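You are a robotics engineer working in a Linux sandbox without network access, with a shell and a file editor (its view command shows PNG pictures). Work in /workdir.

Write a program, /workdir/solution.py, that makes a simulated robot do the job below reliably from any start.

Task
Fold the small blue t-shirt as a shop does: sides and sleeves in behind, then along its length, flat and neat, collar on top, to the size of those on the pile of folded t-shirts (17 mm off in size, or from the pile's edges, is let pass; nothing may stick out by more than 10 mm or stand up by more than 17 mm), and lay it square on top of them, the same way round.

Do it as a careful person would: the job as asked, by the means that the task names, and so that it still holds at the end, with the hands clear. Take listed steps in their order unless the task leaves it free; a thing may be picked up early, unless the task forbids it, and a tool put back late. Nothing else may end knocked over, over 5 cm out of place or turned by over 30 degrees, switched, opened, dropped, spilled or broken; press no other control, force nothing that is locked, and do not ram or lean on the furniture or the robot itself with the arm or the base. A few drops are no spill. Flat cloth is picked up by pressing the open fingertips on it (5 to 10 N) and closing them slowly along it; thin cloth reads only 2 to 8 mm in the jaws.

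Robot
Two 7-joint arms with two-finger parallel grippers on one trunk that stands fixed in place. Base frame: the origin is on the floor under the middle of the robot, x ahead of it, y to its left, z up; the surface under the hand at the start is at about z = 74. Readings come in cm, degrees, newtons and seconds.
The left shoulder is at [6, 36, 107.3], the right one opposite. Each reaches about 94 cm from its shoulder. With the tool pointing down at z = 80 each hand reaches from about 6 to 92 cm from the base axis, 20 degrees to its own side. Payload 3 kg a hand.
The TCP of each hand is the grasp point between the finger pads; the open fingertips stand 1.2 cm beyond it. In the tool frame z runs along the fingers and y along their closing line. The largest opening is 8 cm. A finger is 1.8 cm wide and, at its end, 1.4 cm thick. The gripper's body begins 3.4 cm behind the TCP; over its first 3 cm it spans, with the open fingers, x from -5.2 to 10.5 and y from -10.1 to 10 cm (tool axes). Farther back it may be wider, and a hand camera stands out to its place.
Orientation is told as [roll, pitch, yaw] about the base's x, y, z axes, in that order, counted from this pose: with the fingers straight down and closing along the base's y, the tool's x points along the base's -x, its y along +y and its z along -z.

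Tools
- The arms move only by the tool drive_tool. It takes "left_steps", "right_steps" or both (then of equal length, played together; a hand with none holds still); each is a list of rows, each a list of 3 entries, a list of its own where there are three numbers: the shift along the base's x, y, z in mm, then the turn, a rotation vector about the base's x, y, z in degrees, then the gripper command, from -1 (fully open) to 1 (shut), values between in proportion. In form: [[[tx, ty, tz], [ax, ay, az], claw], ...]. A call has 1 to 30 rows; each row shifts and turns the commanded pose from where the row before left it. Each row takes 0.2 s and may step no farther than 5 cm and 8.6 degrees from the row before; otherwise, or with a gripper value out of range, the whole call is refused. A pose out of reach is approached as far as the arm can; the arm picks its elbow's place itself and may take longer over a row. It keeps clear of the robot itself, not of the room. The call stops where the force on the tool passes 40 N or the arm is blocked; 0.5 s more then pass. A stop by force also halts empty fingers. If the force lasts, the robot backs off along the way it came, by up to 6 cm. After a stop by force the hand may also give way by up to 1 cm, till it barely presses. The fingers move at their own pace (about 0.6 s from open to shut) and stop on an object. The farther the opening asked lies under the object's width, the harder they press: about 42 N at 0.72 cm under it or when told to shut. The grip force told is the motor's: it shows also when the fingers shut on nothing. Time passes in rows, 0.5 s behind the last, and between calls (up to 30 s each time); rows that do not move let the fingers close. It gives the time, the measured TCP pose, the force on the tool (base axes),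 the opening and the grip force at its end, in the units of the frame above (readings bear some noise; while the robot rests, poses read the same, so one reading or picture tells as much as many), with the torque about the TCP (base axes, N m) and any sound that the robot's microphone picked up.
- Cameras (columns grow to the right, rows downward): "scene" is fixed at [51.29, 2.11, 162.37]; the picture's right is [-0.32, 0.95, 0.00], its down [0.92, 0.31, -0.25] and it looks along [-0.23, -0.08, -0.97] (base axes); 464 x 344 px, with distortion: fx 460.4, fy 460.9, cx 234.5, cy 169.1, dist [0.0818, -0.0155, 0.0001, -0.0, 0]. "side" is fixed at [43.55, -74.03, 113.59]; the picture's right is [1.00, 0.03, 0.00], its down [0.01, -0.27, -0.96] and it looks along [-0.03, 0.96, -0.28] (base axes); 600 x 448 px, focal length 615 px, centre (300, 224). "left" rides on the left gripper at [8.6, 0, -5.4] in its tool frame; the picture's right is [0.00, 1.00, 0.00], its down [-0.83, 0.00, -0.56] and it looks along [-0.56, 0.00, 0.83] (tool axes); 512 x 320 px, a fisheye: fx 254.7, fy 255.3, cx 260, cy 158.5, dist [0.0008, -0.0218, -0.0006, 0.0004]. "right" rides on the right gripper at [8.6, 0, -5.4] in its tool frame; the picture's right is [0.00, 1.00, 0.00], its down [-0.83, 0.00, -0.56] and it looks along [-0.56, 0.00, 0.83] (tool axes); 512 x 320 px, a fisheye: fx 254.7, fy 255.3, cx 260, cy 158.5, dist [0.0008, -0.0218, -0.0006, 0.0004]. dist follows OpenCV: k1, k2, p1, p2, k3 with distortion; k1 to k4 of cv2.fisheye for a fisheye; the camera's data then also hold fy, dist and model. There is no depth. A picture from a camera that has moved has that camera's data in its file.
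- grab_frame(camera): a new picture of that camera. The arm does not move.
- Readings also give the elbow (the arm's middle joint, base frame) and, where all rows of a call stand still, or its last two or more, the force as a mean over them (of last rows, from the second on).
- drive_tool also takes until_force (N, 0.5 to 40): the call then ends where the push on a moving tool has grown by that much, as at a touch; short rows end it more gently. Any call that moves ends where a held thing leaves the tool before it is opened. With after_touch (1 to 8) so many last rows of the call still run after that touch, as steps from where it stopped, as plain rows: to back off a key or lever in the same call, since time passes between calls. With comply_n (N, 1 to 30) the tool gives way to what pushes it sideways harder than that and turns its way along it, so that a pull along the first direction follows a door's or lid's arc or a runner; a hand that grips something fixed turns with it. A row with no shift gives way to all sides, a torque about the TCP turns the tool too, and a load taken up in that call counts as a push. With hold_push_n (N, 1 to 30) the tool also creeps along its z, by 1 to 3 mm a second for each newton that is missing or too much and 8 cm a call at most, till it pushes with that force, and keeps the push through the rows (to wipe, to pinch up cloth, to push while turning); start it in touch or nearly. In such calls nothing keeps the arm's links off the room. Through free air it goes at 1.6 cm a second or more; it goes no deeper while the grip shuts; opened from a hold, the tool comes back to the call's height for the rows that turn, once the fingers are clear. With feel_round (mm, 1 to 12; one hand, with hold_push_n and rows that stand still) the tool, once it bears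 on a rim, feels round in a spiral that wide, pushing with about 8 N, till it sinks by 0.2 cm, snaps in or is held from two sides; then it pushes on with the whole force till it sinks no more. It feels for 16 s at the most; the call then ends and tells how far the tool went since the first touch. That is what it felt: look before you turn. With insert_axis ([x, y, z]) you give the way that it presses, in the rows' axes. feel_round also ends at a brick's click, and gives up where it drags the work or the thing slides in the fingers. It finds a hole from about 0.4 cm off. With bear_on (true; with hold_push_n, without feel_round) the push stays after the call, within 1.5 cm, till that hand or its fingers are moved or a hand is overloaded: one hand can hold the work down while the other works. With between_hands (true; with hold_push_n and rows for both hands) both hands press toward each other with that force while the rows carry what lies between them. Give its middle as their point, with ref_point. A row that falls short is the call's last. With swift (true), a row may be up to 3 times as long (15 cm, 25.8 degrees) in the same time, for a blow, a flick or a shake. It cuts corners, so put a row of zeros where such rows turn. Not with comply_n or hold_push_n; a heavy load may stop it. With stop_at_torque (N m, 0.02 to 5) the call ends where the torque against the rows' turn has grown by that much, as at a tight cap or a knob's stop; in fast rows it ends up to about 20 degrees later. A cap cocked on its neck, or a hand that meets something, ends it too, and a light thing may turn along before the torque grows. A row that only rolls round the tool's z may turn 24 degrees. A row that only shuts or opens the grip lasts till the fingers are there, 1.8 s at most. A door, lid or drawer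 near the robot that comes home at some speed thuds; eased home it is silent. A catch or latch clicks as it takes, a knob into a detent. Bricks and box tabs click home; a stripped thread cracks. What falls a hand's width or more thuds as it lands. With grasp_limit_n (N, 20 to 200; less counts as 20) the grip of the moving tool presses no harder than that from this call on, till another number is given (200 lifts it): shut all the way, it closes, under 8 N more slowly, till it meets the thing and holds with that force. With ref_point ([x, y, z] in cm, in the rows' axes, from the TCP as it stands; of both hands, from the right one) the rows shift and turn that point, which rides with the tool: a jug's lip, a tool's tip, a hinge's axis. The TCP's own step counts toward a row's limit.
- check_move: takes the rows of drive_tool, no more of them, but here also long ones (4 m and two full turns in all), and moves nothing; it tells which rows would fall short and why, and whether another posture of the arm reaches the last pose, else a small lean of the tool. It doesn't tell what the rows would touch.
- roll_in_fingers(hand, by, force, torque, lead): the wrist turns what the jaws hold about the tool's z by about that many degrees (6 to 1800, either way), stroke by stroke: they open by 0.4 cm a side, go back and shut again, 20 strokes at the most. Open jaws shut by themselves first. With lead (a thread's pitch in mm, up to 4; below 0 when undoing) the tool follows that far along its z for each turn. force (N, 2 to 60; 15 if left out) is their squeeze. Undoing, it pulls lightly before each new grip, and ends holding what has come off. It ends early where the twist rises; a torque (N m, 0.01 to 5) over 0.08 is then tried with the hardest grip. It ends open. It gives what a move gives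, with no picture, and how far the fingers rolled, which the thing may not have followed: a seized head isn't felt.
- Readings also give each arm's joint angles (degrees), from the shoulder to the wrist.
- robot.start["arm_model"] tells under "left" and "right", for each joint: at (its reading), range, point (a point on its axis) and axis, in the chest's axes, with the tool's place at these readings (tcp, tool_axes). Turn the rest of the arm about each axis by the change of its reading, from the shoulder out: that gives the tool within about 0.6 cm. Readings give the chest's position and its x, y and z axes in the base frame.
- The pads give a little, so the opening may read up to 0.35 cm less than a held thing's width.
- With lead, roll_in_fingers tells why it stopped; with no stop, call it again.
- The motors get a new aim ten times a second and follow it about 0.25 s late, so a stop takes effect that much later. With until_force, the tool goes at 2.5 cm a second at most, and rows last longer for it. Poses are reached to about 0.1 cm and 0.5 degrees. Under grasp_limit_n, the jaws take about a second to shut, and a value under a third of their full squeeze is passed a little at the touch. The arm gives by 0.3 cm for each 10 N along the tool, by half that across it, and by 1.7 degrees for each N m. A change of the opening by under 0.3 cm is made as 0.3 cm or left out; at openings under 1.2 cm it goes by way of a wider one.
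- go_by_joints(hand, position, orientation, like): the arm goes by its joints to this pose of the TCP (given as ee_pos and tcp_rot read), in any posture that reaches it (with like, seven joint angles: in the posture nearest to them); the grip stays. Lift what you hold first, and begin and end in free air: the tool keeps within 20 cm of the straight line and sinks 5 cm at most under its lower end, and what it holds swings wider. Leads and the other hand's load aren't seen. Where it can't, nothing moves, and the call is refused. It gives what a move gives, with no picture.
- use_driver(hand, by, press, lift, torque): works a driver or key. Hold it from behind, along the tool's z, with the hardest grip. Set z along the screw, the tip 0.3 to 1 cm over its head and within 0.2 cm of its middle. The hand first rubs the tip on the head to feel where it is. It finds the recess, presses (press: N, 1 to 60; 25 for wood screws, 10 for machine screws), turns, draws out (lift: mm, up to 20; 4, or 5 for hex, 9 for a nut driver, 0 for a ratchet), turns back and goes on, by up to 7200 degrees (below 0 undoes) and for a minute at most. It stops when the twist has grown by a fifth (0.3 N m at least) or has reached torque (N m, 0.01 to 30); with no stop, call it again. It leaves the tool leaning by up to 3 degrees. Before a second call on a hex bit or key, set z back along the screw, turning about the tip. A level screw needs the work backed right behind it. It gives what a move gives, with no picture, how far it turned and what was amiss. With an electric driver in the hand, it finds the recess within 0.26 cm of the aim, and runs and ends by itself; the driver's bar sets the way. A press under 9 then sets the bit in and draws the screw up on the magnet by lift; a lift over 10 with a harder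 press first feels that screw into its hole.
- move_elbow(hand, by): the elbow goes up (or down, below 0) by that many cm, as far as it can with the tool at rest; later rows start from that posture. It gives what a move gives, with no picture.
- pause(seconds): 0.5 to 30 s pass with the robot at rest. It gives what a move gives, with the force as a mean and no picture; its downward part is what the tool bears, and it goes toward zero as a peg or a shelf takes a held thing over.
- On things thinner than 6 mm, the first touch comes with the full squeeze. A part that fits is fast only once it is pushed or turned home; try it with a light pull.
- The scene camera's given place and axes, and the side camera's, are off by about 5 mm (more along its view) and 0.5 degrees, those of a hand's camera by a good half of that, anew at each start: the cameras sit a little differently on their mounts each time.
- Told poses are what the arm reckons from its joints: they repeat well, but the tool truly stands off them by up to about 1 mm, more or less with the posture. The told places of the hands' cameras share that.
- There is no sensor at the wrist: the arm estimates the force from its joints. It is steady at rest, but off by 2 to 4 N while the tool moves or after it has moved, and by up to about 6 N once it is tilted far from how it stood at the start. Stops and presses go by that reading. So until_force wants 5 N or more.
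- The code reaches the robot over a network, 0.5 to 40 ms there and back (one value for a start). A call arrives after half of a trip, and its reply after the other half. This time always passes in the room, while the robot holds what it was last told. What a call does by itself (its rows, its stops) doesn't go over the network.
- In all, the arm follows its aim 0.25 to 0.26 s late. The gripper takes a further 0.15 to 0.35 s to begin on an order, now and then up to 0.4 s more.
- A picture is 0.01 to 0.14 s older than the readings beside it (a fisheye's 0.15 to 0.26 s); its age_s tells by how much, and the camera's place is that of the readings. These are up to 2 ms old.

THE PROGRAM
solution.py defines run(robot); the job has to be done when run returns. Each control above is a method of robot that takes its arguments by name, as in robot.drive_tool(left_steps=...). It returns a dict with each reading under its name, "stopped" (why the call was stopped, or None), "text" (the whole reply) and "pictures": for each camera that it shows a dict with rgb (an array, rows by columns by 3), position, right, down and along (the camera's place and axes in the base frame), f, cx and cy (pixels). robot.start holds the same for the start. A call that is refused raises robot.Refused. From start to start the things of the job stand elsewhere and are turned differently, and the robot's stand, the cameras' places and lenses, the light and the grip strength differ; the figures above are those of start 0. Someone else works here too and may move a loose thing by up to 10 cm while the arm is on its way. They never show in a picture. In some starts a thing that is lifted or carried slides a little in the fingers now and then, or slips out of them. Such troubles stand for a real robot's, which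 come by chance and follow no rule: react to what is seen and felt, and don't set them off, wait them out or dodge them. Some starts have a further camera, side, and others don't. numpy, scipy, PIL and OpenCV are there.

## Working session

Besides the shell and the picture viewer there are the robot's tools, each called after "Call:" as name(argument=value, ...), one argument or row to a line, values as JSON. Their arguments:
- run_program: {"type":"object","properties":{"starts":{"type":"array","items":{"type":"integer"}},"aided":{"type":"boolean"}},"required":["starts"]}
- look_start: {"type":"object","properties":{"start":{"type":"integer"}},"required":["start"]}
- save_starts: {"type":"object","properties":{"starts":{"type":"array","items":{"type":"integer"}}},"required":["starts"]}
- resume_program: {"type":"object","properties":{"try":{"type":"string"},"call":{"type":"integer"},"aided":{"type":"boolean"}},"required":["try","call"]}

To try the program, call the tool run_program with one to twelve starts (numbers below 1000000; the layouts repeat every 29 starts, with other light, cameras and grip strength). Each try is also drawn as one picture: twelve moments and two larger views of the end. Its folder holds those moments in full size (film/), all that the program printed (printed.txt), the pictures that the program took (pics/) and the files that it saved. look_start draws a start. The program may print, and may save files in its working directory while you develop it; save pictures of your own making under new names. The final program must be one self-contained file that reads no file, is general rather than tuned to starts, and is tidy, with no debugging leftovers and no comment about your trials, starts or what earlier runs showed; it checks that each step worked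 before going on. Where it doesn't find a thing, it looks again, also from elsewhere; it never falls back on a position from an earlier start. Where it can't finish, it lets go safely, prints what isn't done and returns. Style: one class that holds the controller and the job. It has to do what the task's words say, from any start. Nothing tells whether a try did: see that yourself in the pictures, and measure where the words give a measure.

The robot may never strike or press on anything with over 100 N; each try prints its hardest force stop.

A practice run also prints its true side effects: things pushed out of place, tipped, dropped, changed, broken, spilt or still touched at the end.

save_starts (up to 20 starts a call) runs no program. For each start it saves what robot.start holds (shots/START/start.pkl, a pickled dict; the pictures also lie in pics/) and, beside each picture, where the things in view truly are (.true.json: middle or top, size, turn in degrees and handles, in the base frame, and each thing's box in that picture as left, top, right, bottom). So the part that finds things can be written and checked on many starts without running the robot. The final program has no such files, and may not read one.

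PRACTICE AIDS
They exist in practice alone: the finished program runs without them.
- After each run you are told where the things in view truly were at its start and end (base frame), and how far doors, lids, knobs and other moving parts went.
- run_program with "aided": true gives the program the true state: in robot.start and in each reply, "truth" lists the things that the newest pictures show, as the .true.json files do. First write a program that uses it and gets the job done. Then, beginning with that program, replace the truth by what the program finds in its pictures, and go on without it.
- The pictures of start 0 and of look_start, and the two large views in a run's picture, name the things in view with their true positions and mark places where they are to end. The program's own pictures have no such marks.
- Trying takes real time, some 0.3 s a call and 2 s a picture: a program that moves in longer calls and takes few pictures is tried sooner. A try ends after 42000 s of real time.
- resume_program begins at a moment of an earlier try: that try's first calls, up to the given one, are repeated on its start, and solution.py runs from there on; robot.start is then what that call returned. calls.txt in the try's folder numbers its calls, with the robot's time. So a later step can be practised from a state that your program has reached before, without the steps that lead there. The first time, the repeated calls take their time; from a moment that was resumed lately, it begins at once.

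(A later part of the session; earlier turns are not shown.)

```bash
cd /workdir; sed -n 1,480p src.py
```

```text
"""Fold a t-shirt as a shop does and lay it on the pile of folded ones.

The shirt lies face down. Both hands fold each side in, then the collar half over the
hem half, which brings the front to the top. The packet is turned round on the table,
and the right hand draws it up onto the pile by a corner of its fold.

Lengths are in cm and angles in degrees. A frame is (x, y, heading) on the table; its own
coordinates are (along, across), with "along" pointing toward the collar. A pose is
(x, y, z, yaw, lean toward x, lean toward y, opening).
"""
from contextlib import suppress

import cv2
import numpy as np
from scipy.ndimage import map_coordinates
from scipy.optimize import least_squares
from scipy.spatial.transform import Rotation


class ShirtFolder:
    HANDS = ("left", "right")
    SIDE = {"left": 1, "right": -1}
    OTHER = {"left": "right", "right": "left"}
    SHOULDER = {"left": np.array([6.0, 36.0, 107.3]), "right": np.array([6.0, -36.0, 107.3])}
    WRIST_RANGE = (24.0, 69.0)
    FINGERTIP = 1.2
    TRIES = 4

    # Half of the shirt's outline, from the middle of the hem to the middle of the neck.
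    HALF_OUTLINE = np.array([(0, 0), (0, 16.65), (26.2, 16.65), (24.8, 20.45), (33.8, 26.05),
                             (39.35, 16.75), (40.85, 13.45), (43.3, 7.2), (44.9, 5.45),
                             (43.5, 2.8), (43.15, 0)])
    LENGTH = 44.9

    # The top view that all pictures are mapped to.
    CELL = 0.2
    GRID_X = np.arange(8, 116, CELL, dtype=np.float32)
    GRID_Y = np.arange(-85, 75, CELL, dtype=np.float32)

    # Side fold grips: along, across, skew of the closing line, bite, allowance for the fold's roundness.
    # The hem end is folded a little narrower, so that the collar half covers it.
    SLEEVE = (34.0, 25.9, 10, 3.3, 1.3)
    HEM = (1.8, 16.65, 0, 3.0, -0.3)
    # Length fold grips, on the shoulders: across, bite, allowance, height at which they let go.
    COLLAR = (7.5, 4.6, 0.9, 2.2)
    # The height of a fold's swing over its radius. The length fold is rolled low, so that the sleeves cannot fall open.
    SIDE_ARCH, LENGTH_ARCH = 0.88, 0.43
    # The left hand leans outward in the length fold, so that the wrists keep apart.
    SPLAY = {"left": 11, "right": 0}
    # The packet is drawn along its diagonal, this far turned from its length.
    DIAGONAL = 40
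    # It trails like a cart: its axle is this far behind the grip, and comes into line over this distance.
    TRAIL, SETTLING = 18.0, 10.0
    # The corner is carried this high over the pile, so that the packet does not shove the top shirt.
    PULL_HEIGHT = 10.0
    # The pile's rim holds the lower half back, which shifts the halves sideways by this much.
    PULL_SHEAR = 0.7
    # How far the trailing corner runs to the right of the track: when drawn straight, and more for each degree of bend.
    TAIL_OFFSET = (0.9, -0.04)
    # What the job lets pass in size and place.
    TOLERANCE = 1.7

    class Trouble(Exception):
        """The job cannot be finished."""

    class Mishap(Trouble):
        """A step went wrong and may be tried again."""

    def __init__(self, robot):
        self.robot = robot
        self.state = robot.start
        self.table = 74.0
        self.rise = 4.0
        self.shirt = self.pile = self.packet = None
        self.length = self.width = self.size = self.front = None
        self.folded = set()
        self.bare = np.zeros((len(self.GRID_X), len(self.GRID_Y)), bool)
        self.camera_shift = {hand: self.camera_offset(hand) for hand in self.HANDS}
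        self.aim = {hand: np.array([0, 0, 0, 0, 0, 0, self.state[hand + "_opening"]], float) for hand in self.HANDS}
        self.sent = {}
        for hand in self.HANDS:
            self.resync(hand)

    # ------------------------------------------------------------------ geometry

    @staticmethod
    def heading(angle):
        return np.array([np.cos(np.radians(angle)), np.sin(np.radians(angle))])

    @staticmethod
    def bearing(vector):
        return np.degrees(np.arctan2(vector[1], vector[0]))

    def to_base(self, frame, local):
        c, s = self.heading(frame[2])
        return np.asarray(local) @ np.array([[c, s], [-s, c]]) + frame[:2]

    def to_local(self, frame, points):
        c, s = self.heading(frame[2])
        return (np.asarray(points)[..., :2] - frame[:2]) @ np.array([[c, -s], [s, c]])

    def moved(self, frame, along, across, turn=0):
        return np.append(self.to_base(frame, (along, across)), frame[2] + turn)

    @staticmethod
    def trace(corners):
        return np.vstack([np.linspace(a, b, 12) for a, b in zip(corners, corners[1:])])

    def rectangle(self, margin=0.0):
        corners = np.array([(1, 1), (1, -1), (-1, -1), (-1, 1), (1, 1)])
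        return self.trace(corners * (self.length / 2 + margin, self.width / 2 + margin))

    def clearance(self, frame, outline):
        """The least distance of an outline from the pile."""
        local = np.abs(self.to_local(self.pile, self.to_base(frame, outline))) - (self.length / 2, self.width / 2)
        return np.linalg.norm(np.maximum(local, 0), axis=1).min()

    def floor_at(self, point):
        """The height above the table of what a shirt would lie on at a point."""
        over_pile = self.length is not None and self.clearance(np.append(point, 0), np.zeros((1, 2))) == 0
        return self.rise if over_pile else 0.0

    @staticmethod
    def alike(frame, other):
        return np.linalg.norm((frame - other)[:2]) < 1.5 and abs(frame[2] - other[2]) < 5

    def span(self, hand, frame, along, across):
        """The level distance of a point of the frame from a shoulder."""
        return np.linalg.norm(self.to_base(frame, (along, across)) - self.SHOULDER[hand][:2])

    def left_edge(self):
        """The y up to which the table has been seen; a wall may stand there."""
        return self.cells(self.bare)[:, 1].max(initial=48)

    # -------------------------------------------------------------------- motion

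    def pose(self, point, height, yaw, opening, lean=(0, 0)):
        """The fingertips this high above a point of the table."""
        return np.array([*point, self.table + self.FINGERTIP + height, yaw, *lean, opening], float)

    @staticmethod
    def changed(pose, shift=(0, 0), up=0.0, opening=None):
        return np.array([*(pose[:2] + shift), pose[2] + up, *pose[3:6], pose[6] if opening is None else opening])

    @staticmethod
    def attitude(yaw, lean):
        return Rotation.from_rotvec((lean[1], -lean[0], 0), degrees=True) * Rotation.from_euler("z", yaw, degrees=True)

    def side_lean(self, pose):
        """The part of a pose's lean that keeps both fingertips level."""
        ahead = self.heading(pose[3])
        return ahead * (ahead @ pose[4:6])

    def stretch(self, hand, pose):
        """The distance of the wrist from the shoulder."""
        outward = self.heading(self.bearing(pose[:2] - self.SHOULDER[hand][:2]))
        wrist = pose[:3] + self.attitude(pose[3], pose[4:6]).apply((0, 0, 20.7)) - 8.8 * np.append(outward, 0)
        return np.linalg.norm(wrist - self.SHOULDER[hand])

    def command(self, hand, pose):
        """The TCP's place and attitude for a pose; the hand leans where the arm would be too straight or too bent."""
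        stretch, (least, most) = self.stretch(hand, pose), self.WRIST_RANGE
        outward, ahead = self.heading(self.bearing(pose[:2] - self.SHOULDER[hand][:2])), self.heading(pose[3])
        share = outward @ ahead
        extra = (ahead * np.clip(3.6 * max(stretch - most, 0) * share / (share ** 2 + 0.08), -15, 15)
                 - outward * np.clip(3 * (least - stretch), 0, 15))
        cosine, sine = self.heading(np.linalg.norm(extra + self.side_lean(pose)))
        return pose[:3] + (0, 0, 0.9 * sine + self.FINGERTIP * (cosine - 1)), self.attitude(pose[3], pose[4:6] + extra)

    def place_of(self, hand):
        return np.array(self.state[hand + "_ee_pos"], float)

    def resync(self, hand):
        """Take the measured pose as the commanded one."""
        attitude = Rotation.from_euler("xyz", self.state[hand + "_tcp_rot"], degrees=True)
        down = attitude.apply((0, 0, -1))
        lean = self.heading(self.bearing(down)) * np.degrees(np.arccos(min(-down[2], 1)))
        turn = (self.attitude(self.aim[hand][3], lean).inv() * attitude).as_rotvec(degrees=True)[2]
        self.aim[hand] = np.array([*self.place_of(hand), self.aim[hand][3] + turn, *lean, self.aim[hand][6]])
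        self.sent[hand] = (self.place_of(hand), attitude)

    def rows_through(self, hand, poses):
        """Rows from the commanded pose through these; a turn too large for one row is made up in the next."""
        rows = []
        for pose in poses:
            (place, attitude), (last_place, last_attitude) = self.command(hand, pose), self.sent[hand]
            turn = (attitude * last_attitude.inv()).as_rotvec(degrees=True)
            turn *= 8.5 / max(np.linalg.norm(turn), 8.5)
            rows.append([(10 * (place - last_place)).tolist(), turn.tolist(), float(np.clip(1 - pose[6] / 4, -1, 1))])
            self.sent[hand] = (place, Rotation.from_rotvec(turn, degrees=True) * last_attitude)
        self.aim[hand] = poses[-1]
        return rows

    def fits_rows(self, hand, poses):
        commands = [self.command(hand, pose) for pose in poses]
        return all(np.linalg.norm(b[0] - a[0]) < 4.6 and (b[1] * a[1].inv()).magnitude() < np.radians(8)
                   for a, b in zip(commands, commands[1:]))

    def plan(self, paths):
        """One pose a row for each hand, so that the hands pass their waypoints together."""
        steps = {hand: [self.aim[hand]] for hand in paths}
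        for waypoints in zip(*paths.values()):
            ends = dict(zip(paths, waypoints))
            count = int(max(np.abs((end - steps[hand][-1])[:4] / (4.6, 4.6, 4.6, 8)).max() for hand, end in ends.items())) + 1
            while not all(self.fits_rows(hand, np.linspace(steps[hand][-1], end, count + 1)) for hand, end in ends.items()):
                count += 1
            for hand, end in ends.items():
                steps[hand].extend(np.linspace(steps[hand][-1], end, count + 1)[1:])
        return {hand: np.array(poses[1:]) for hand, poses in steps.items()}

    def drive(self, steps, **options):
        """One call of the robot; gives the reason if the hands did not get to its end."""
        self.state = self.robot.drive_tool(**{hand + "_steps": self.rows_through(hand, poses) for hand, poses in steps.items()}, **options)
        stopped = self.state["stopped"]
        if not stopped and any(np.linalg.norm(self.sent[hand][0] - self.place_of(hand)) > 1.5 for hand in steps):
            stopped = "a hand fell short"
        if stopped:
            for hand in steps:
                self.resync(hand)
        return stopped

    def move(self, **paths):
        """Drive one hand or both through their waypoints; after a stop that is no bump, go on in shorter calls."""
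        for batch in (30, 4, 4):
            steps = self.plan(paths)
            for first in range(0, len(next(iter(steps.values()))), batch):
                part = {hand: poses[first:first + batch] for hand, poses in steps.items()}
                stopped = self.drive(part)
                if stopped:
                    break
            if not stopped:
                return
            if "force" in stopped:
                break
            reached = np.argmin(sum(np.linalg.norm((poses - self.aim[hand])[:, :4], axis=1) for hand, poses in part.items()))
            paths = {hand: poses[first + reached:] for hand, poses in steps.items()}
            for hand in paths:
                self.raise_elbow(hand)
        raise self.Mishap(stopped)

    def travel(self, **goals):
        """Go to new poses above the things on the table; two hands pass each other on their own sides."""
        middle = np.mean([(self.aim[hand][1], goal[1]) for hand, goal in goals.items()])
        paths = {}
        for hand, goal in goals.items():
            ways = np.array([self.aim[hand], goal])
            ways[:, 2] = np.maximum(ways[:, 2], self.table + 10)
            ways[:, 0] = np.maximum(ways[:, 0], np.interp(np.abs(ways[:, 1] - self.SHOULDER[hand][1]), (6, 14), (46, 38)))
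            if len(goals) == 2:
                ways[:, 1] += self.SIDE[hand] * np.maximum(16 - self.SIDE[hand] * (ways[:, 1] - middle), 0)
            paths[hand] = [*ways, goal]
        self.move(**paths)
        for hand in goals:
            self.raise_elbow(hand)

    def raise_elbow(self, hand):
        """Bring an elbow that has drifted sideways or toward the wall back above the line from shoulder to hand."""
        line = np.append(self.SHOULDER[hand][:2], self.bearing(self.place_of(hand) - self.SHOULDER[hand]))
        elbow = self.state[hand + "_elbow"]
        along, across = self.to_local(line, elbow)
        if (abs(across) > 9 and along > 5) or elbow[1] > self.left_edge() - 13:
            self.state = self.robot.move_elbow(hand=hand, by=10)

    def feel(self, hand, point, expected):
        """The height of the surface at a point: where a hand that presses down sinks no further."""
        self.travel(**{hand: self.pose(point, expected - self.table + 2, self.aim[hand][3], 4.0)})
        for _ in range(2 * self.TRIES):
            before = self.place_of(hand)[2]
            self.drive({hand: [self.aim[hand]] * 7}, hold_push_n=9)
            if before - self.place_of(hand)[2] < 0.08 and self.state[hand + "_contact_force"][2] > 5.5:
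                break
        else:
            raise self.Trouble("no surface is felt")
        height = self.place_of(hand)[2] - self.FINGERTIP
        self.resync(hand)
        self.move(**{hand: [self.changed(self.aim[hand], up=8)]})
        self.resync(hand)
        return height

    def let_down(self):
        """Set down whatever the hands hold, open them and lift them clear."""
        for hand in self.HANDS:
            pose = self.aim[hand]
            if pose[6] == 0 and self.holds(hand):
                self.move(**{hand: [self.changed(pose, up=min(self.table + self.floor_at(pose[:2]) + 4 - pose[2], 0))]})
            if self.aim[hand][2] < self.table + 14 or pose[6] == 0:
                self.release([hand])

    # -------------------------------------------------------------------- vision

    def camera_offset(self, hand):
        """How far a hand's camera sits to the right of its told place, from the open fingers' mirror line."""
        picture = self.state["pictures"][hand]
        grey = cv2.GaussianBlur(picture["rgb"].min(axis=2).astype(np.float32), (0, 0), 1.0)
        slope = cv2.Sobel(np.log(grey + 20), cv2.CV_32F, 1, 0)[235:280]
        told = float(self.project(picture, *self.place_of(hand))[0])
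        arms, doubled = np.arange(85, 135), round(2 * told) + np.arange(-40, 41)
        scores = [-(slope[:, k // 2 - arms] * slope[:, k - k // 2 + arms]).sum() for k in doubled]
        return 0.048 * (told - doubled[np.argmax(scores)] / 2)

    def corrected(self, camera, picture):
        shift = self.camera_shift.get(camera, 0.0)
        return {**picture, "position": np.array(picture["position"]) + shift * np.array(picture["right"])}

    def look(self, *cameras):
        return [self.corrected(camera, self.robot.grab_frame(camera=camera)["pictures"][camera]) for camera in cameras]

    def viewpoint(self, hand, frame, floor, distance):
        """The pose within reach from which a hand's camera looks most steeply down on a frame's origin."""
        for lean in range(-12, 16, 3):
            pose = self.pose(frame[:2], floor - self.FINGERTIP, frame[2], 4.0, lean * self.heading(frame[2]))
            pose[:3] += self.attitude(pose[3], pose[4:6]).apply((8.6 - 0.48 * distance, 0, 0.88 * distance - 5.4))
            if self.stretch(hand, pose) < self.WRIST_RANGE[1]:
                break
        pose[1] = min(pose[1], self.left_edge() - 20)
        return pose

    @staticmethod
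    def project(picture, x, y, z):
        """Pixel coordinates of base-frame points; -1 where the camera cannot see them."""
        offset = [v - np.float32(p) for v, p in zip((x, y, z), picture["position"])]
        a, b, depth = (sum(v * np.float32(c) for v, c in zip(offset, picture[axis]))
                       for axis in ("right", "down", "along"))
        k = [float(v) for v in picture.get("dist", np.zeros(5))]
        if picture.get("model") == "fisheye":
            radius = np.hypot(a, b) + 1e-6
            angle = np.arctan2(radius, depth)
            t = angle * angle
            scale = angle * (1 + t * (k[0] + t * (k[1] + t * (k[2] + t * k[3])))) / radius
            seen = angle < 1.0
        else:
            front = np.maximum(depth, 1)
            t = np.minimum((a * a + b * b) / (front * front), 1)
            scale = (1 + t * (k[0] + t * (k[1] + t * k[4]))) / front
            seen = (depth > 1) & (t < 0.8)
        column = picture["f"] * a * scale + picture["cx"]
        row = picture.get("fy", picture["f"]) * b * scale + picture["cy"]
        return np.where(seen, column, -1).astype(np.float32), row.astype(np.float32)

    def top_view(self, picture, colour, height):
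        """Two masks on a plane at that height above the table: what has the colour, and the table round it."""
        r, g, b = cv2.split(cv2.GaussianBlur(picture["rgb"].astype(np.float32), (0, 0), 0.7))
        total = r + g + b + 15
        cool, red = (b - r) / total, (r - 2 * g + b) / total - 0.09
        around = cool < -0.1
        if colour == "blue":
            sure = (cool > 0.12) & (b > 1.1 * g)
            score = np.where(cv2.dilate(sure.astype(np.uint8), np.ones((5, 5))) > 0, cool, np.minimum(cool, -0.02))
        elif colour == "red":
            score, around = red, around & (red < -0.05)
        else:
            warm = (r - g) / total
            score = np.minimum(warm - 0.65 * np.percentile(np.append(warm[around & (red < -0.05)], 0.1), 70), -0.1 - cool)
        maps = self.project(picture, self.GRID_X[:, None], self.GRID_Y[None, :], np.float32(self.table + height))
        found = cv2.remap(score.astype(np.float32), *maps, cv2.INTER_LINEAR, borderValue=-1) > 0
        found = cv2.morphologyEx(found.astype(np.uint8), cv2.MORPH_OPEN, cv2.getStructuringElement(cv2.MORPH_CROSS, (3, 3)))
        return found > 0, cv2.remap(around.astype(np.uint8), *maps, cv2.INTER_NEAREST) > 0

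    def map_table(self, pictures):
        """Add what the pictures show of the table top."""
        for picture in pictures:
            seen = self.top_view(picture, "wood", 0)[0] | self.top_view(picture, "blue", 0)[0]
            self.bare |= cv2.morphologyEx(seen.astype(np.uint8), cv2.MORPH_OPEN, np.ones((9, 9))) > 0

    def on_table(self, points):
        cells = (points - (self.GRID_X[0], self.GRID_Y[0])) / self.CELL
        return map_coordinates(self.bare.view(np.uint8), cells.T, order=0) > 0

    def cells(self, mask):
        return np.column_stack([self.GRID_X[rows], self.GRID_Y[columns]]).astype(float)

    def edge_points(self, view):
        """Points where the cloth borders on the table or the pile, and not on a finger."""
        cloth, around = (mask.astype(np.uint8) for mask in view)
        rim = cv2.morphologyEx(cloth, cv2.MORPH_GRADIENT, cv2.getStructuringElement(cv2.MORPH_CROSS, (3, 3)))
        return self.cells((rim > 0) & (cv2.dilate(around, np.ones((7, 7), np.uint8)) > 0))

    def shirt_views(self, pictures):
        return [self.top_view(picture, "blue", 0.2 + 0.15 * len(self.folded)) for picture in pictures]

    def shape(self):
        """Signed distances from the shirt's outline as far as it is folded, on a 1 mm grid."""
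        outline = np.vstack([self.HALF_OUTLINE, self.HALF_OUTLINE[::-1] * (1, -1)])
        mask = np.zeros((1000, 1000), np.uint8)
        cv2.fillPoly(mask, [np.round((outline[:, ::-1] * 10 + (500, 200)) * 16).astype(np.int32)], 1, shift=4)
        for hand in self.folded:
            mask[:, self.SIDE[hand] * (np.arange(1000) - 500) > self.width * 5] = 0
        return (cv2.distanceTransform(1 - mask, cv2.DIST_L2, 5) - cv2.distanceTransform(mask, cv2.DIST_L2, 5)) / 10

    @staticmethod
    def outside(shape, local):
        return map_coordinates(shape, (local * 10 + (200, 500)).T, order=1, mode="nearest")

    def search(self, views):
        """The frame in which the shirt best covers the cloth that the views show."""
        shape = self.shape()
        score = np.clip(sum(cloth.astype(np.float32) - around for cloth, around in views), -1, 1)
        score = cv2.copyMakeBorder(score[::5, ::5], 36, 36, 36, 36, cv2.BORDER_CONSTANT, value=0)
        offsets = np.stack(np.meshgrid(np.arange(-36, 37), np.arange(-36, 37), indexing="ij"), -1).reshape(-1, 2)
        best = (150, None)
        for angle in range(-90, 91, 5):
            local = self.to_local(np.array([0, 0, angle]), offsets) + (self.LENGTH / 2, 0)
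            stamp = (self.outside(shape, local) < 0).astype(np.float32).reshape(73, 73)
            _, value, _, (column, row) = cv2.minMaxLoc(cv2.matchTemplate(score, stamp, cv2.TM_CCORR))
            if value > best[0]:
                best = (value, self.moved(np.array([self.GRID_X[0] + row, self.GRID_Y[0] + column, angle]), -self.LENGTH / 2, 0))
        return best[1]

    def fit(self, points, frame):
        """Refine the shirt's frame on edge points; also gives the share of them that lie on its outline."""
        if len(points) < 100:
            return frame, 0.0
        shape, points = self.shape(), points[::max(1, len(points) // 800)]
        for scale in (1.5, 0.3):
            frame = least_squares(lambda f: self.outside(shape, self.to_local(f, points)), frame, loss="cauchy",
                                  f_scale=scale, max_nfev=25).x
        return frame, float(np.mean(np.abs(self.outside(shape, self.to_local(frame, points))) < 1.4))

    def nudge(self, points, site):
        """The shirt's frame, shifted so that it fits best round one site."""
        shape = self.shape()
        points = points[np.linalg.norm(points - site, axis=1) < 8]
        points = points[np.abs(self.outside(shape, self.to_local(self.shirt, points))) < 2]
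        if len(points) < 40:
            return self.shirt
        shift = least_squares(lambda d: np.append(self.outside(shape, self.to_local(self.shirt, points - d)), d), (0.01, 0.01),
                              loss="cauchy", f_scale=0.3, diff_step=0.1).x
        return self.shirt + np.append(shift, 0)

    @staticmethod
    def line(along, across):
        """Robust straight line across = offset + slope * along."""
        return least_squares(lambda p: p[0] + p[1] * along - across, (np.median(across), 0), loss="cauchy", f_scale=0.2).x

    def square_up(self, points, frame, start, end):
        """Centre a frame between the two folded sides; gives it with the width at both ends."""
        local = self.to_local(frame, points)
        local = local[(local[:, 0] > start + 2) & (local[:, 0] < end - 4) & (np.abs(local[:, 1]) > 5) & (np.abs(local[:, 1]) < 14)]
        sides = [local[local[:, 1] * side > 0] for side in (1, -1)]
        if min(len(side) for side in sides) < 30:
            raise self.Mishap("the folded sides are not seen")
        left, right = (self.line(*side.T) for side in sides)
        offset, slope = (left + right) / 2
        return self.moved(frame, 0, offset, np.degrees(np.arctan(slope))), [(left - right) @ (1, along) for along in (start, end)]

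    def contour(self, picture, colour, height):
        """The outer border of the largest patch of that colour."""
        cloth = cv2.morphologyEx(self.top_view(picture, colour, height)[0].astype(np.uint8), cv2.MORPH_CLOSE, np.ones((7, 7)))
        border = max(cv2.findContours(cloth, cv2.RETR_EXTERNAL, cv2.CHAIN_APPROX_NONE)[0], key=cv2.contourArea, default=None)
        if border is None or cv2.contourArea(border) * self.CELL ** 2 < 100:
            return None
        return np.column_stack([self.GRID_X[border[:, 0, 1]], self.GRID_Y[border[:, 0, 0]]]).astype(float)

    def box(self, points, heading):
        """Frame (middle, heading of the collar) and size (length, width) of a folded shirt."""
        middle, _, angle = cv2.minAreaRect(points.astype(np.float32))
        frame = np.array([*middle, angle + 90 * round((heading - angle) / 90)])
        frame, widths = self.square_up(points, frame, -10.5, 11.5)
        along, across = self.to_local(frame, points).T
        fold = np.median(along[(np.abs(across) < 6) & (along < 0)])
        collar = np.mean([along[(across * side > 0) & (along > 0)].max() for side in (1, -1)])
        return self.moved(frame, (fold + collar) / 2, 0), np.array([collar - fold, np.mean(widths)]) + self.CELL

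    def collar_heading(self, points):
        """The heading of a folded shirt's end with the neck opening."""
        middle, size, angle = cv2.minAreaRect(points.astype(np.float32))
        frame = np.array([*middle, angle + (90 if size[0] < size[1] else 0)])
        along, across = self.to_local(frame, points).T
        centre, horns = along[np.abs(across) < 1.5], along[np.abs(np.abs(across) - 5) < 1.5]
        if min(len(centre), len(horns)) == 0:
            return 0.0
        turned = horns.max() - centre.max() < centre.min() - horns.min()
        return (frame[2] + 180 * turned + 100) % 360 - 100

    # ------------------------------------------------------------------- finding

    def look_round(self):
        """Pictures of the whole table, first from the fixed cameras and then from each hand in three places."""
        yield self.look(*(camera for camera in self.robot.start["pictures"]))
```

```bash
cd /workdir; sed -n 480,960p src.py
```

```text
        yield self.look(*(camera for camera in self.robot.start["pictures"]))
        for x, y in ((55, 18), (50, 45), (72, 25)):
            self.travel(**{hand: self.viewpoint(hand, np.array([x, y * side, 0.0]), 0, 42) for hand, side in self.SIDE.items()})
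            yield self.look(*self.HANDS)

    def locate_shirt(self, views=None):
        """Find the shirt anywhere on the table."""
        views = views or []
        for pictures in self.look_round():
            views += self.shirt_views(pictures)
            self.shirt = self.search(views)
            if self.shirt is not None:
                return
        raise self.Trouble("the blue shirt is not seen")

    def view_shirt(self, far):
        """Views of the shirt from above by both hands, and its edge points in them."""
        self.travel(**{hand: self.viewpoint(hand, self.moved(self.shirt, 31 if hand == far else 16, 16 * side), 0, 36)
                       for hand, side in self.SIDE.items()})
        pictures = self.look(*self.HANDS)
        self.map_table(pictures)
        views = self.shirt_views(pictures)
        return views, np.vstack([self.edge_points(view) for view in views])

    def inspect_shirt(self, far):
        """Measure the shirt's frame, searching for it anew if it is not where it was."""
        for _ in range(self.TRIES):
            views, points = self.view_shirt(far)
            frame, match = self.fit(points, self.shirt)
            if match > 0.7:
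                self.shirt = frame
                return
            self.locate_shirt(views)
        raise self.Trouble("the shirt does not lie in the expected shape")

    def measure_folded(self, frame, colour, floor):
        """Frame and size of a folded shirt near a frame, from above by the right hand; also gives the picture."""
        for _ in range(self.TRIES):
            facing = frame - (0, 0, 180 * round(frame[2] / 180))
            self.travel(right=self.viewpoint("right", facing, floor + 1, 33))
            picture, = self.look("right")
            self.map_table([picture])
            points = self.contour(picture, colour, floor + 1)
            middle = self.sighting(colour, floor + 1) if points is None else cv2.minAreaRect(points.astype(np.float32))[0]
            if points is None or np.linalg.norm(middle - frame[:2]) > 4:
                frame = np.append(middle, frame[2])
                continue
            found, size = self.box(points, frame[2])
            if colour == "red" or size[1] > size[0] + 1:
                found, size = self.box(points, self.collar_heading(points))
            return found, size, picture
        raise self.Trouble(f"the folded {colour} shirt cannot be measured")

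    def sighting(self, colour, height):
        """Roughly where a folded shirt lies."""
        for pictures in self.look_round():
            borders = [border for border in (self.contour(picture, colour, height) for picture in pictures) if border is not None]
            if borders:
                return np.median([border.mean(axis=0) for border in borders], axis=0)
        raise self.Trouble(f"the folded {colour} shirt is not seen")

    def measure_pile(self):
        """Gives the pile's size; its rounded rim makes it look about a centimetre smaller than it is."""
        self.pile, size, _ = self.measure_folded(self.pile, "red", self.rise - 2)
        return size + 1.2

    def measure_packet(self):
        self.packet, self.size, picture = self.measure_folded(self.packet, "blue", self.floor_at(self.packet[:2]))
        return picture

    def beyond_packet(self, points):
        """How far points lie outside the packet's rectangle."""
        return (np.abs(self.to_local(self.packet, points)) - self.size / 2).max(axis=1)

    # --------------------------------------------------------------------- cloth

    def slide(self, frame, goals, sites, height):
        """Press open fingertips on the cloth at each hand's site and slide it through the goal frames."""
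        def at(where, hand, above):
            along, across, yaw = sites[hand]
            return self.pose(self.to_base(where, (along, across)), height + above, where[2] + yaw, 8.0)

        self.travel(**{hand: at(frame, hand, 7) for hand in sites})
        path = []
        for begin, end in zip([frame] + goals, goals):
            count = int(max(np.linalg.norm((end - begin)[:2]) / 3, abs(end[2] - begin[2]) / 7.5)) + 1
            path += list(np.linspace(begin, end, count + 1)[1:])
        self.move(**{hand: [at(frame, hand, above) for above in (2.5, 1.2, 0.6, 0.3, 0.1, 0, 0)]
                     + [at(where, hand, 0) for where in path] + [at(path[-1], hand, above) for above in (0, 3.5, 8)] for hand in sites})

    def edge_grip(self, point, outward, bite, yaw, lean=3, splay=0):
        """The pose for pinching an edge: the outer finger, a little the lower one, comes down just beside it."""
        return self.pose(point + self.heading(outward) * (0.35 - bite / 2), 0, yaw, bite,
                         splay * self.heading(yaw) - lean * self.heading(outward))

    def pinch(self, grips, height):
        """Press the open fingertips down and sweep the edge in against the inner finger."""
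        self.move(**{hand: [self.changed(grip, up=height + above) for above in (5, 2.3, 1.2, 0.7, 0.4, 0.2, 0)]
                     for hand, grip in grips.items()})
        paths = {}
        for hand, grip in grips.items():
            bite, inward = grip[6], self.heading(self.bearing(grip[4:6] - self.side_lean(grip)))
            paths[hand] = [self.changed(grip, inward * share * bite / 2, height, opening)
                           for share, opening in ((0.1, 0.75 * bite), (0.4, 0.5 * bite), (0.7, 1.1), (1, 1.1), (1, 0))]
        self.move(**paths)

    def holds(self, hand):
        return self.state[hand + "_opening"] > 0.12

    def release(self, hands):
        self.move(**{hand: [self.changed(self.aim[hand], up=up, opening=3.0) for up in (0.4, 0.6, 1, 3, 9)] for hand in hands})

    def grasp(self, sight, hands, height):
        """Pinch where sight() gives grips for the free hands; a hand that misses looks and tries again, a little lower."""
        free = list(hands)
        for attempt in range(self.TRIES):
            grips = sight(free)
            self.pinch({hand: grips[hand] for hand in free}, height - 0.07 * attempt)
            free = [hand for hand in hands if not self.holds(hand) or self.state[hand + "_grasp_force"] < 2.5]
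            if not free:
                return
            self.release(free)
        raise self.Mishap("the cloth cannot be pinched")

    def turn_over(self, axis, arch, creases, heights, twists):
        """Swing the held edge over the crease in half an ellipse; if it slips out on the way up, lay it back."""
        paths = {hand: [] for hand in self.HANDS}
        for hand in self.HANDS:
            yaw, lean = self.aim[hand][3], self.side_lean(self.aim[hand])
            local = self.to_local(self.shirt, self.aim[hand])
            radius = local[axis] - creases[hand]
            for share in np.linspace(0, 1, 15):
                local[axis] = creases[hand] + radius * np.cos(np.pi * share)
                height = arch * abs(radius) * np.sin(np.pi * share) + 0.3 + (heights[hand] - 0.3) * share
                paths[hand].append(self.pose(self.to_base(self.shirt, local), height, yaw + twists[hand] * share, 0, lean))
        for first, last in ((1, 2), (3, 7)):
            self.move(**{hand: path[first:last + 1] for hand, path in paths.items()})
            if not all(self.holds(hand) for hand in self.HANDS):
                self.move(**{hand: path[last::-1] for hand, path in paths.items()})
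                self.let_go({hand: self.bearing(path[0] - path[-1]) for hand, path in paths.items()})
                raise self.Mishap("the cloth slipped out")
        self.move(**{hand: path[8:] for hand, path in paths.items()})

    def let_go(self, onward, sweep=4.2):
        """Open with the rear finger at rest, tip the held edge over with it, and rise."""
        steps = [(0.5, 0, 1.5), *((ahead, 0, 3) for ahead in np.arange(1.3, sweep - 0.5, 0.95)),
                 (sweep, 0.3, 3), (sweep + 0.6, 3, 3), (sweep - 1.5, 7, 3)]
        self.move(**{hand: [self.changed(self.aim[hand], ahead * self.heading(angle), up, opening) for ahead, up, opening in steps]
                     for hand, angle in onward.items()})

    # ------------------------------------------------------------------- folding

    def survey(self):
        """Find the shirt and the pile, and feel the heights of the table and the pile."""
        self.map_table([self.corrected(hand, self.robot.start["pictures"][hand]) for hand in self.HANDS])
        self.locate_shirt()
        self.pile = np.append(self.sighting("red", self.rise), 0)
        self.inspect_shirt("right")
        self.measure_pile()
        top = self.feel("right", self.pile[:2], self.table + self.rise) + 0.5
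        self.table = self.feel("left", self.to_base(self.shirt, (20, 8)), self.table) - 0.27
        self.rise = top - self.table
        self.length, self.width = self.measure_pile()
        self.inspect_shirt("right")
        self.front = min(self.to_base(self.shirt, [(0, 16.6), (0, -16.6)])[:, 0].min(), self.to_base(self.pile, self.rectangle())[:, 0].min())

    def better_place(self, outline, strain):
        """A frame near the shirt's that is easier to reach and off the pile and the table's front edge, if there is one."""
        def effort(move):
            return 11 + np.linalg.norm(move * (1, 1, 0.5))

        pivot, gap = self.moved(self.shirt, self.LENGTH / 2, 0), self.clearance(self.shirt, outline)
        least, best = 8 * strain(self.shirt) + (60 if gap < 2.5 else 0), None
        moves = np.stack(np.meshgrid(np.arange(-15, 16, 1.5), np.arange(-24, 25, 1.5), np.arange(-24, 25, 4)), -1).reshape(-1, 3)
        for move in sorted(moves, key=effort):
            if effort(move) > least:
                break
            goal = self.moved(pivot + move, -self.LENGTH / 2, 0)
            cost = effort(move) + 8 * strain(goal)
            if (cost < least and self.to_base(goal, outline)[:, 0].min() > self.front - 0.5 and self.clearance(goal, outline) > 3.2
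                    and self.clearance((self.shirt + goal) / 2, outline) > min(gap, 3) - 0.3):
                least, best = cost, goal
        return best

    def make_room(self):
        """Slide the flat shirt, if need be, to where both hands can fold it."""
        def strain(frame):
            return max(self.to_base(frame, (34, 26))[1] - leftmost, 0) + sum(
                max(self.span(hand, frame, 34, -7 * side) - 79.5, 0) + max(31 - self.span(hand, frame, 2, 2 * side), 0)
                for hand, side in self.SIDE.items())

        leftmost = self.left_edge() - 17
        outline = self.trace(np.vstack([self.HALF_OUTLINE[1:7], self.HALF_OUTLINE[6:0:-1] * (1, -1)]))
        for allowed in (0.5, 1.5, 1.5):
            goal = self.better_place(outline, strain)
            if goal is None or (strain(self.shirt) < allowed and self.clearance(self.shirt, outline) > 2):
                return
            lead = "left" if self.to_local(self.shirt, self.to_base(goal, (22, 0)))[1] > 0 else "right"
            side = self.SIDE[lead]
            self.slide(self.shirt, [goal], {lead: (32.5, 17.5 * side, 0), self.OTHER[lead]: (5, 9.5 * side, 0)}, 0.1)
            self.shirt = goal
            self.inspect_shirt("right")

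    def fold_side(self, far):
        """Fold in the side of the hand `far`, which takes the sleeve while the other takes the hem."""
        side, near = self.SIDE[far], self.OTHER[far]
        sites = {far: self.SLEEVE, near: self.HEM}

        def grip(hand, frame):
            along, across, skew, bite, _ = sites[hand]
            return self.edge_grip(self.to_base(frame, (along, side * across)), frame[2] + side * (90 - skew), bite, frame[2] - side * skew)

        def sight(hands):
            self.move(**{hand: [self.changed(grip(hand, self.shirt), up=10)] for hand in hands})
            seen = {hand: self.edge_points(view) for hand, view in zip(hands, self.shirt_views(self.look(*hands)))}
            if len(hands) == 2:
                points = np.vstack(list(seen.values()))
                frame, match = self.fit(points[self.to_local(self.shirt, points)[:, 1] * side > -5], self.shirt)
                if match < 0.7 or np.linalg.norm((frame - self.shirt)[:2]) > 2.5:
                    raise self.Mishap("the shirt is not where it was")
                self.shirt = frame
            return {hand: grip(hand, self.nudge(seen[hand], grip(hand, self.shirt)[:2])) for hand in hands}

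        if not self.folded:
            self.make_room()
        self.grasp(sight, self.HANDS, -0.1)
        skew = self.SLEEVE[2]
        self.turn_over(1, self.SIDE_ARCH, {hand: side * (self.width / 2 + site[4]) for hand, site in sites.items()},
                       {far: 1.4 + 0.4 * len(self.folded), near: 1.1 + 0.3 * len(self.folded)}, {far: 2 * side * skew, near: 0})
        self.let_go({far: self.shirt[2] - side * (90 - skew), near: self.shirt[2] - side * 90})

    def side_is_in(self, hand):
        """Whether that side lies folded in, with nothing sticking out."""
        points = self.view_shirt("left")[1]
        self.folded.add(hand)
        frame, match = self.fit(points, self.shirt)
        beyond = self.outside(self.shape(), self.to_local(frame, points))
        if match > 0.7 and np.percentile(beyond[beyond < 18], 98) < 2.6:
            self.shirt = frame
            return True
        self.folded.remove(hand)
        self.inspect_shirt(hand)
        return False

    def fold_length(self):
        """Take the shoulders and lay the collar half on the hem half."""
        across, bite, allowance, height = self.COLLAR

        def strain(frame):
            return max(27.5 - frame[0], 0) + sum(max(self.span(hand, frame, 41.2, across * side) - 76, 0)
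                                                 + max(32.5 - self.span(hand, frame, 0, across * side), 0)
                                                 for hand, side in self.SIDE.items())

        def sight(hands):
            if len(hands) == 2:
                self.travel(**{hand: self.pose(self.to_base(self.shirt, (30, 15 * side)), 20, self.shirt[2] - 90 * side, bite)
                               for hand, side in self.SIDE.items()})
                points = np.vstack([self.edge_points(view) for view in self.shirt_views(self.look(*hands))])
                frame, match = self.fit(points, self.shirt)
                if match < 0.65 or np.linalg.norm((frame - self.shirt)[:2]) > 3.5:
                    raise self.Mishap("the shirt is not where it was")
                self.shirt = self.square_up(points, frame, 0, self.LENGTH)[0]
                at_collar = self.nudge(points, self.to_base(self.shirt, (self.LENGTH, 0)))
                self.shirt = self.moved(self.shirt, self.to_local(self.shirt, at_collar)[0], 0)
            edge = np.interp(across - 0.9, *self.HALF_OUTLINE[8:4:-1, ::-1].T)
            return {hand: self.edge_grip(self.to_base(self.shirt, (edge, side * across)), self.shirt[2], bite,
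                                         self.shirt[2] - 90 * side, 4, self.SPLAY[hand]) for hand, side in self.SIDE.items()}

        goal = self.better_place(self.rectangle() * (self.LENGTH / self.length, 1) + (self.LENGTH / 2, 0), strain)
        if goal is not None:
            # The arm that comes more from the side takes the far end, so that it does not pass over the other hand.
            far = max(self.HANDS, key=lambda hand: abs(self.to_local((self.shirt + goal) / 2, self.SHOULDER[hand])[1]))
            self.slide(self.shirt, [goal], {hand: (33 if hand == far else 9, 2 * side, 0) for hand, side in self.SIDE.items()}, 0.45)
            self.shirt = goal
        self.grasp(sight, self.HANDS, 0.05)
        self.shirt = self.moved(self.shirt, 0, -self.PULL_SHEAR, np.degrees(self.PULL_SHEAR / 40))
        crease = self.LENGTH - self.length - allowance
        self.turn_over(0, self.LENGTH_ARCH, *(dict.fromkeys(self.HANDS, value) for value in (crease, height, 0)))
        self.packet = self.moved(self.shirt, self.LENGTH - 1.5 * self.length - 1, 0, 180)
        self.let_go(dict.fromkeys(self.HANDS, self.shirt[2] + 180))
        self.move(**{hand: [self.changed(self.aim[hand], 20 * self.heading(self.shirt[2]) + (0, 4 * side), 10)]
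                     for hand, side in self.SIDE.items()})
        self.raise_elbow("left")

    def length_is_folded(self):
        """Whether the shirt is a packet of about the pile's size."""
        if self.packet is None:
            self.inspect_shirt("left")
            return False
        self.travel(left=self.pose((66, min(self.packet[1] + 30, self.left_edge() - 24)), 26, 0, 4.0),
                    right=self.viewpoint("right", self.packet - (0, 0, 180), 1, 33))
        self.measure_packet()
        if np.abs(self.size - (self.length, self.width)).max() > 2 * self.TOLERANCE:
            raise self.Trouble("the folded shirt measures %.1f by %.1f cm" % tuple(self.size))
        return True

    # ------------------------------------------------------------------ stacking

    def staging_place(self):
        """Where the packet has to lie for being drawn onto the pile in a gentle curve."""
        axle = (self.TRAIL - 10.5) * self.heading(self.DIAGONAL)
        for bend in (*range(15, 66, 5), 10, 5, 0):
            for distance in np.arange(20, 45, 0.5):
                rear = self.moved(self.pile, *(axle + distance * self.heading(self.DIAGONAL + bend / 2)), bend)
                frame = self.moved(rear, *-axle)
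                if self.clearance(frame, self.rectangle()) > 3:
                    break
            outline = self.to_base(frame, self.rectangle(3))
            beside_pile = np.all(np.abs(self.to_local(self.pile, outline)) < (self.length / 2 + 8, self.width / 2 + 8), axis=1)
            if np.all(self.on_table(outline) | beside_pile) and self.span("right", frame, -3, 0) < 81:
                return frame
        raise self.Trouble("there is no room beside the pile")

    def slide_packet(self, goal):
        """Turn the packet round in the open and slide it to the goal, pressing harder if it stays behind."""
        height = 0.7
        for _ in range(self.TRIES + 1):
            if self.alike(self.packet, goal):
                return
            site, way = -3 if self.span("right", goal, 0, 0) > 78 else 0, [goal]
            if abs(goal[2] - self.packet[2]) > 30:
                middle = self.packet + (max(0, self.front + 16 - self.packet[0]), 0, 0)
                while self.clearance(middle, np.zeros((1, 2))) < 18:
                    middle += (0, 1, 0)
                site, way = 0, [middle, np.append(middle[:2], goal[2] + 0.02 * (goal[2] - middle[2]))]
            self.slide(self.packet, way, {"right": (site, 0, 0)}, height)
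            self.packet = way[-1]
            self.measure_packet()
            if not self.alike(self.packet, way[-1]):
                height = max(height - 0.15, 0.3)
        raise self.Trouble("the folded shirt does not slide to the pile")

    def take_corner(self):
        """Pinch the right corner of the packet's fold, along its diagonal."""
        corner = self.to_base(self.packet, 0.4 - self.size / 2)
        diagonal = self.packet[2] + self.DIAGONAL
        grip, floor = self.edge_grip(corner, diagonal + 180, 4.2, diagonal - 90), self.floor_at(corner)

        def sight(hands):
            self.travel(right=self.changed(grip, up=floor + 11))
            points = self.contour(self.look("right")[0], "blue", floor + 1)
            near = [] if points is None else points[np.linalg.norm(points - corner, axis=1) < 6]
            if len(near) < 20 or np.percentile(np.abs(self.beyond_packet(near)), 70) > 1.8:
                raise self.Mishap("the folded shirt is not where it was")
            return {"right": grip}

        self.grasp(sight, ["right"], floor + 0.55)

    def trailing_corner(self, track):
        """How far to the left of the track the far corner of the held packet lies."""
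        grip = self.to_local(track, self.aim["right"])
        points = self.to_local(track, self.cells(self.top_view(self.look("right")[0], "blue", 0.7)[0])) - grip
        points = points[(np.abs(points[:, 1]) < 1.3 * points[:, 0]) & (points[:, 0] < 27)]
        if len(points) < 200:
            raise self.Mishap("the folded shirt does not follow")
        radius = np.linalg.norm(points, axis=1)
        return grip[1] + points[radius > np.percentile(radius, 99.7) - 1.5, 1].mean()

    def draw_onto_pile(self):
        """Draw the packet up by the held corner along the pile's diagonal, steering its far corner into line."""
        held = self.to_local(self.packet, self.aim["right"])
        track = self.moved(self.pile, *(held - 0.2), self.DIAGONAL)
        (begin, aside), bend = self.to_local(track, self.aim["right"]), self.packet[2] - self.pile[2]
        floor = self.floor_at(self.aim["right"][:2])

        def at(ahead, beside):
            height = min(floor + 2 + 3.3 * (begin - ahead), self.rise + self.PULL_HEIGHT, self.rise + 1.3 + 1.2 * ahead)
            yaw = track[2] - 90 + np.interp(ahead, (min(12, begin / 2), begin), (0, bend))
            return self.pose(self.to_base(track, (ahead, beside)), height, yaw, 0)

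        def draw(path):
            self.move(right=path)
            self.packet = self.moved(np.append(path[-1][:2], self.pile[2]), *-held)
            if not self.holds("right"):
                raise self.Mishap("the folded shirt slipped out")

        ahead, axle, drift = begin, aside + self.TRAIL * self.heading(bend)[1], 0.0
        path = [at(ahead, aside)]
        for stop in [stop for stop in (24.5, 19.5, 14.5, 7) if stop < begin - 4]:
            left_over = np.exp((4 - ahead) / self.SETTLING)
            steer = np.clip(-drift - axle * left_over / (1 - left_over), -4.5, 4.5)
            way, step = np.linspace(ahead, stop, 6, retstep=True)
            for point, beside in zip(way[1:], np.interp(way[1:], (ahead - 3, ahead), (steer, aside))):
                axle -= (beside + drift - axle) * step / self.SETTLING
                path.append(at(point, beside))
            draw(path)
            ahead, aside, path = stop, steer, []
            if stop > 10:
                seen = 0.72 * (self.trailing_corner(track) + np.dot(self.TAIL_OFFSET, (1, bend))) + 0.28 * aside
                drift, axle = drift + 1.3 * (seen - axle), seen
        draw(path + [at(share * ahead, aside * max(1.17 * share - 0.17, 0)) for share in (0.79, 0.57, 0.36, 0.14, 0)])
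        self.let_go({"right": track[2] + 180}, 3.0)

    def lay_on_pile(self):
        """Bring the packet beside the pile and draw it up; one that lies short of its place is drawn on."""
        if self.clearance(self.packet, self.rectangle()) > 0.5:
            self.measure_pile()
            planned = self.pile
            self.slide_packet(self.staging_place())
            self.measure_pile()
            if not self.alike(self.pile, planned):
                raise self.Mishap("the pile is not where it was")
        elif self.to_local(self.pile, self.packet).min() < -1:
            raise self.Trouble("the folded shirt lies %.1f cm off the pile" % np.linalg.norm((self.packet - self.pile)[:2]))
        self.take_corner()
        self.draw_onto_pile()

    def lies_on_pile(self):
        """Whether the packet lies square on the pile; red that shows beyond the pile's place means that it has shifted."""
        picture = self.measure_packet()
        red = self.to_local(self.pile, self.cells(self.top_view(picture, "red", self.rise - 1)[0]))
        beyond = red - np.clip(red, *np.outer((-0.5, 0.5), (self.length - 1, self.width - 1)))
        distance = np.linalg.norm(beyond, axis=1)
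        beyond = beyond[(distance > 1) & (distance < 10)]
        if len(beyond) * self.CELL ** 2 > 8:
            self.pile = self.moved(self.pile, *np.percentile(beyond, (2, 98), axis=0).clip([[-10], [0]], [[0], [10]]).sum(axis=0))
        corners = np.array([(1, 1), (1, -1), (-1, -1), (-1, 1)]) / 2
        misfit = self.to_local(self.pile, self.to_base(self.packet, corners * self.size)) - corners * (self.length, self.width)
        return np.abs(misfit).max() < self.TOLERANCE

    # ----------------------------------------------------------------------- job

    def carry_out(self, step, worked):
        """Do a step, and do it again for as long as the check says that it has not worked."""
        for _ in range(self.TRIES):
            try:
                step()
            except self.Mishap as mishap:
                print("Looking again:", mishap)
                with suppress(self.Mishap):
                    self.let_down()
            if worked():
                return
        raise self.Trouble("it went wrong each time")

    def run(self):
        steps = [("finding the shirt and the pile", self.survey, lambda: self.front is not None),
                 ("folding the right side in", lambda: self.fold_side("right"), lambda: self.side_is_in("right")),
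                 ("folding the left side in", lambda: self.fold_side("left"), lambda: self.side_is_in("left")),
                 ("folding the shirt along its length", self.fold_length, self.length_is_folded),
                 ("laying it square on the pile", self.lay_on_pile, self.lies_on_pile)]
        try:
            while steps:
                self.carry_out(*steps[0][1:])
                steps.pop(0)
            print("The shirt lies on the pile, folded to %.1f by %.1f cm; the pile measures %.1f by %.1f cm."
                  % (*self.size, self.length, self.width))
        except (self.Trouble, self.robot.Refused) as trouble:
            print(f"Not done: {', '.join(step[0] for step in steps)} ({trouble}).")
            for hand in self.HANDS:
                self.resync(hand)
            with suppress(self.Trouble, self.robot.Refused):
                self.let_down()


def run(robot):
    ShirtFolder(robot).run()
```

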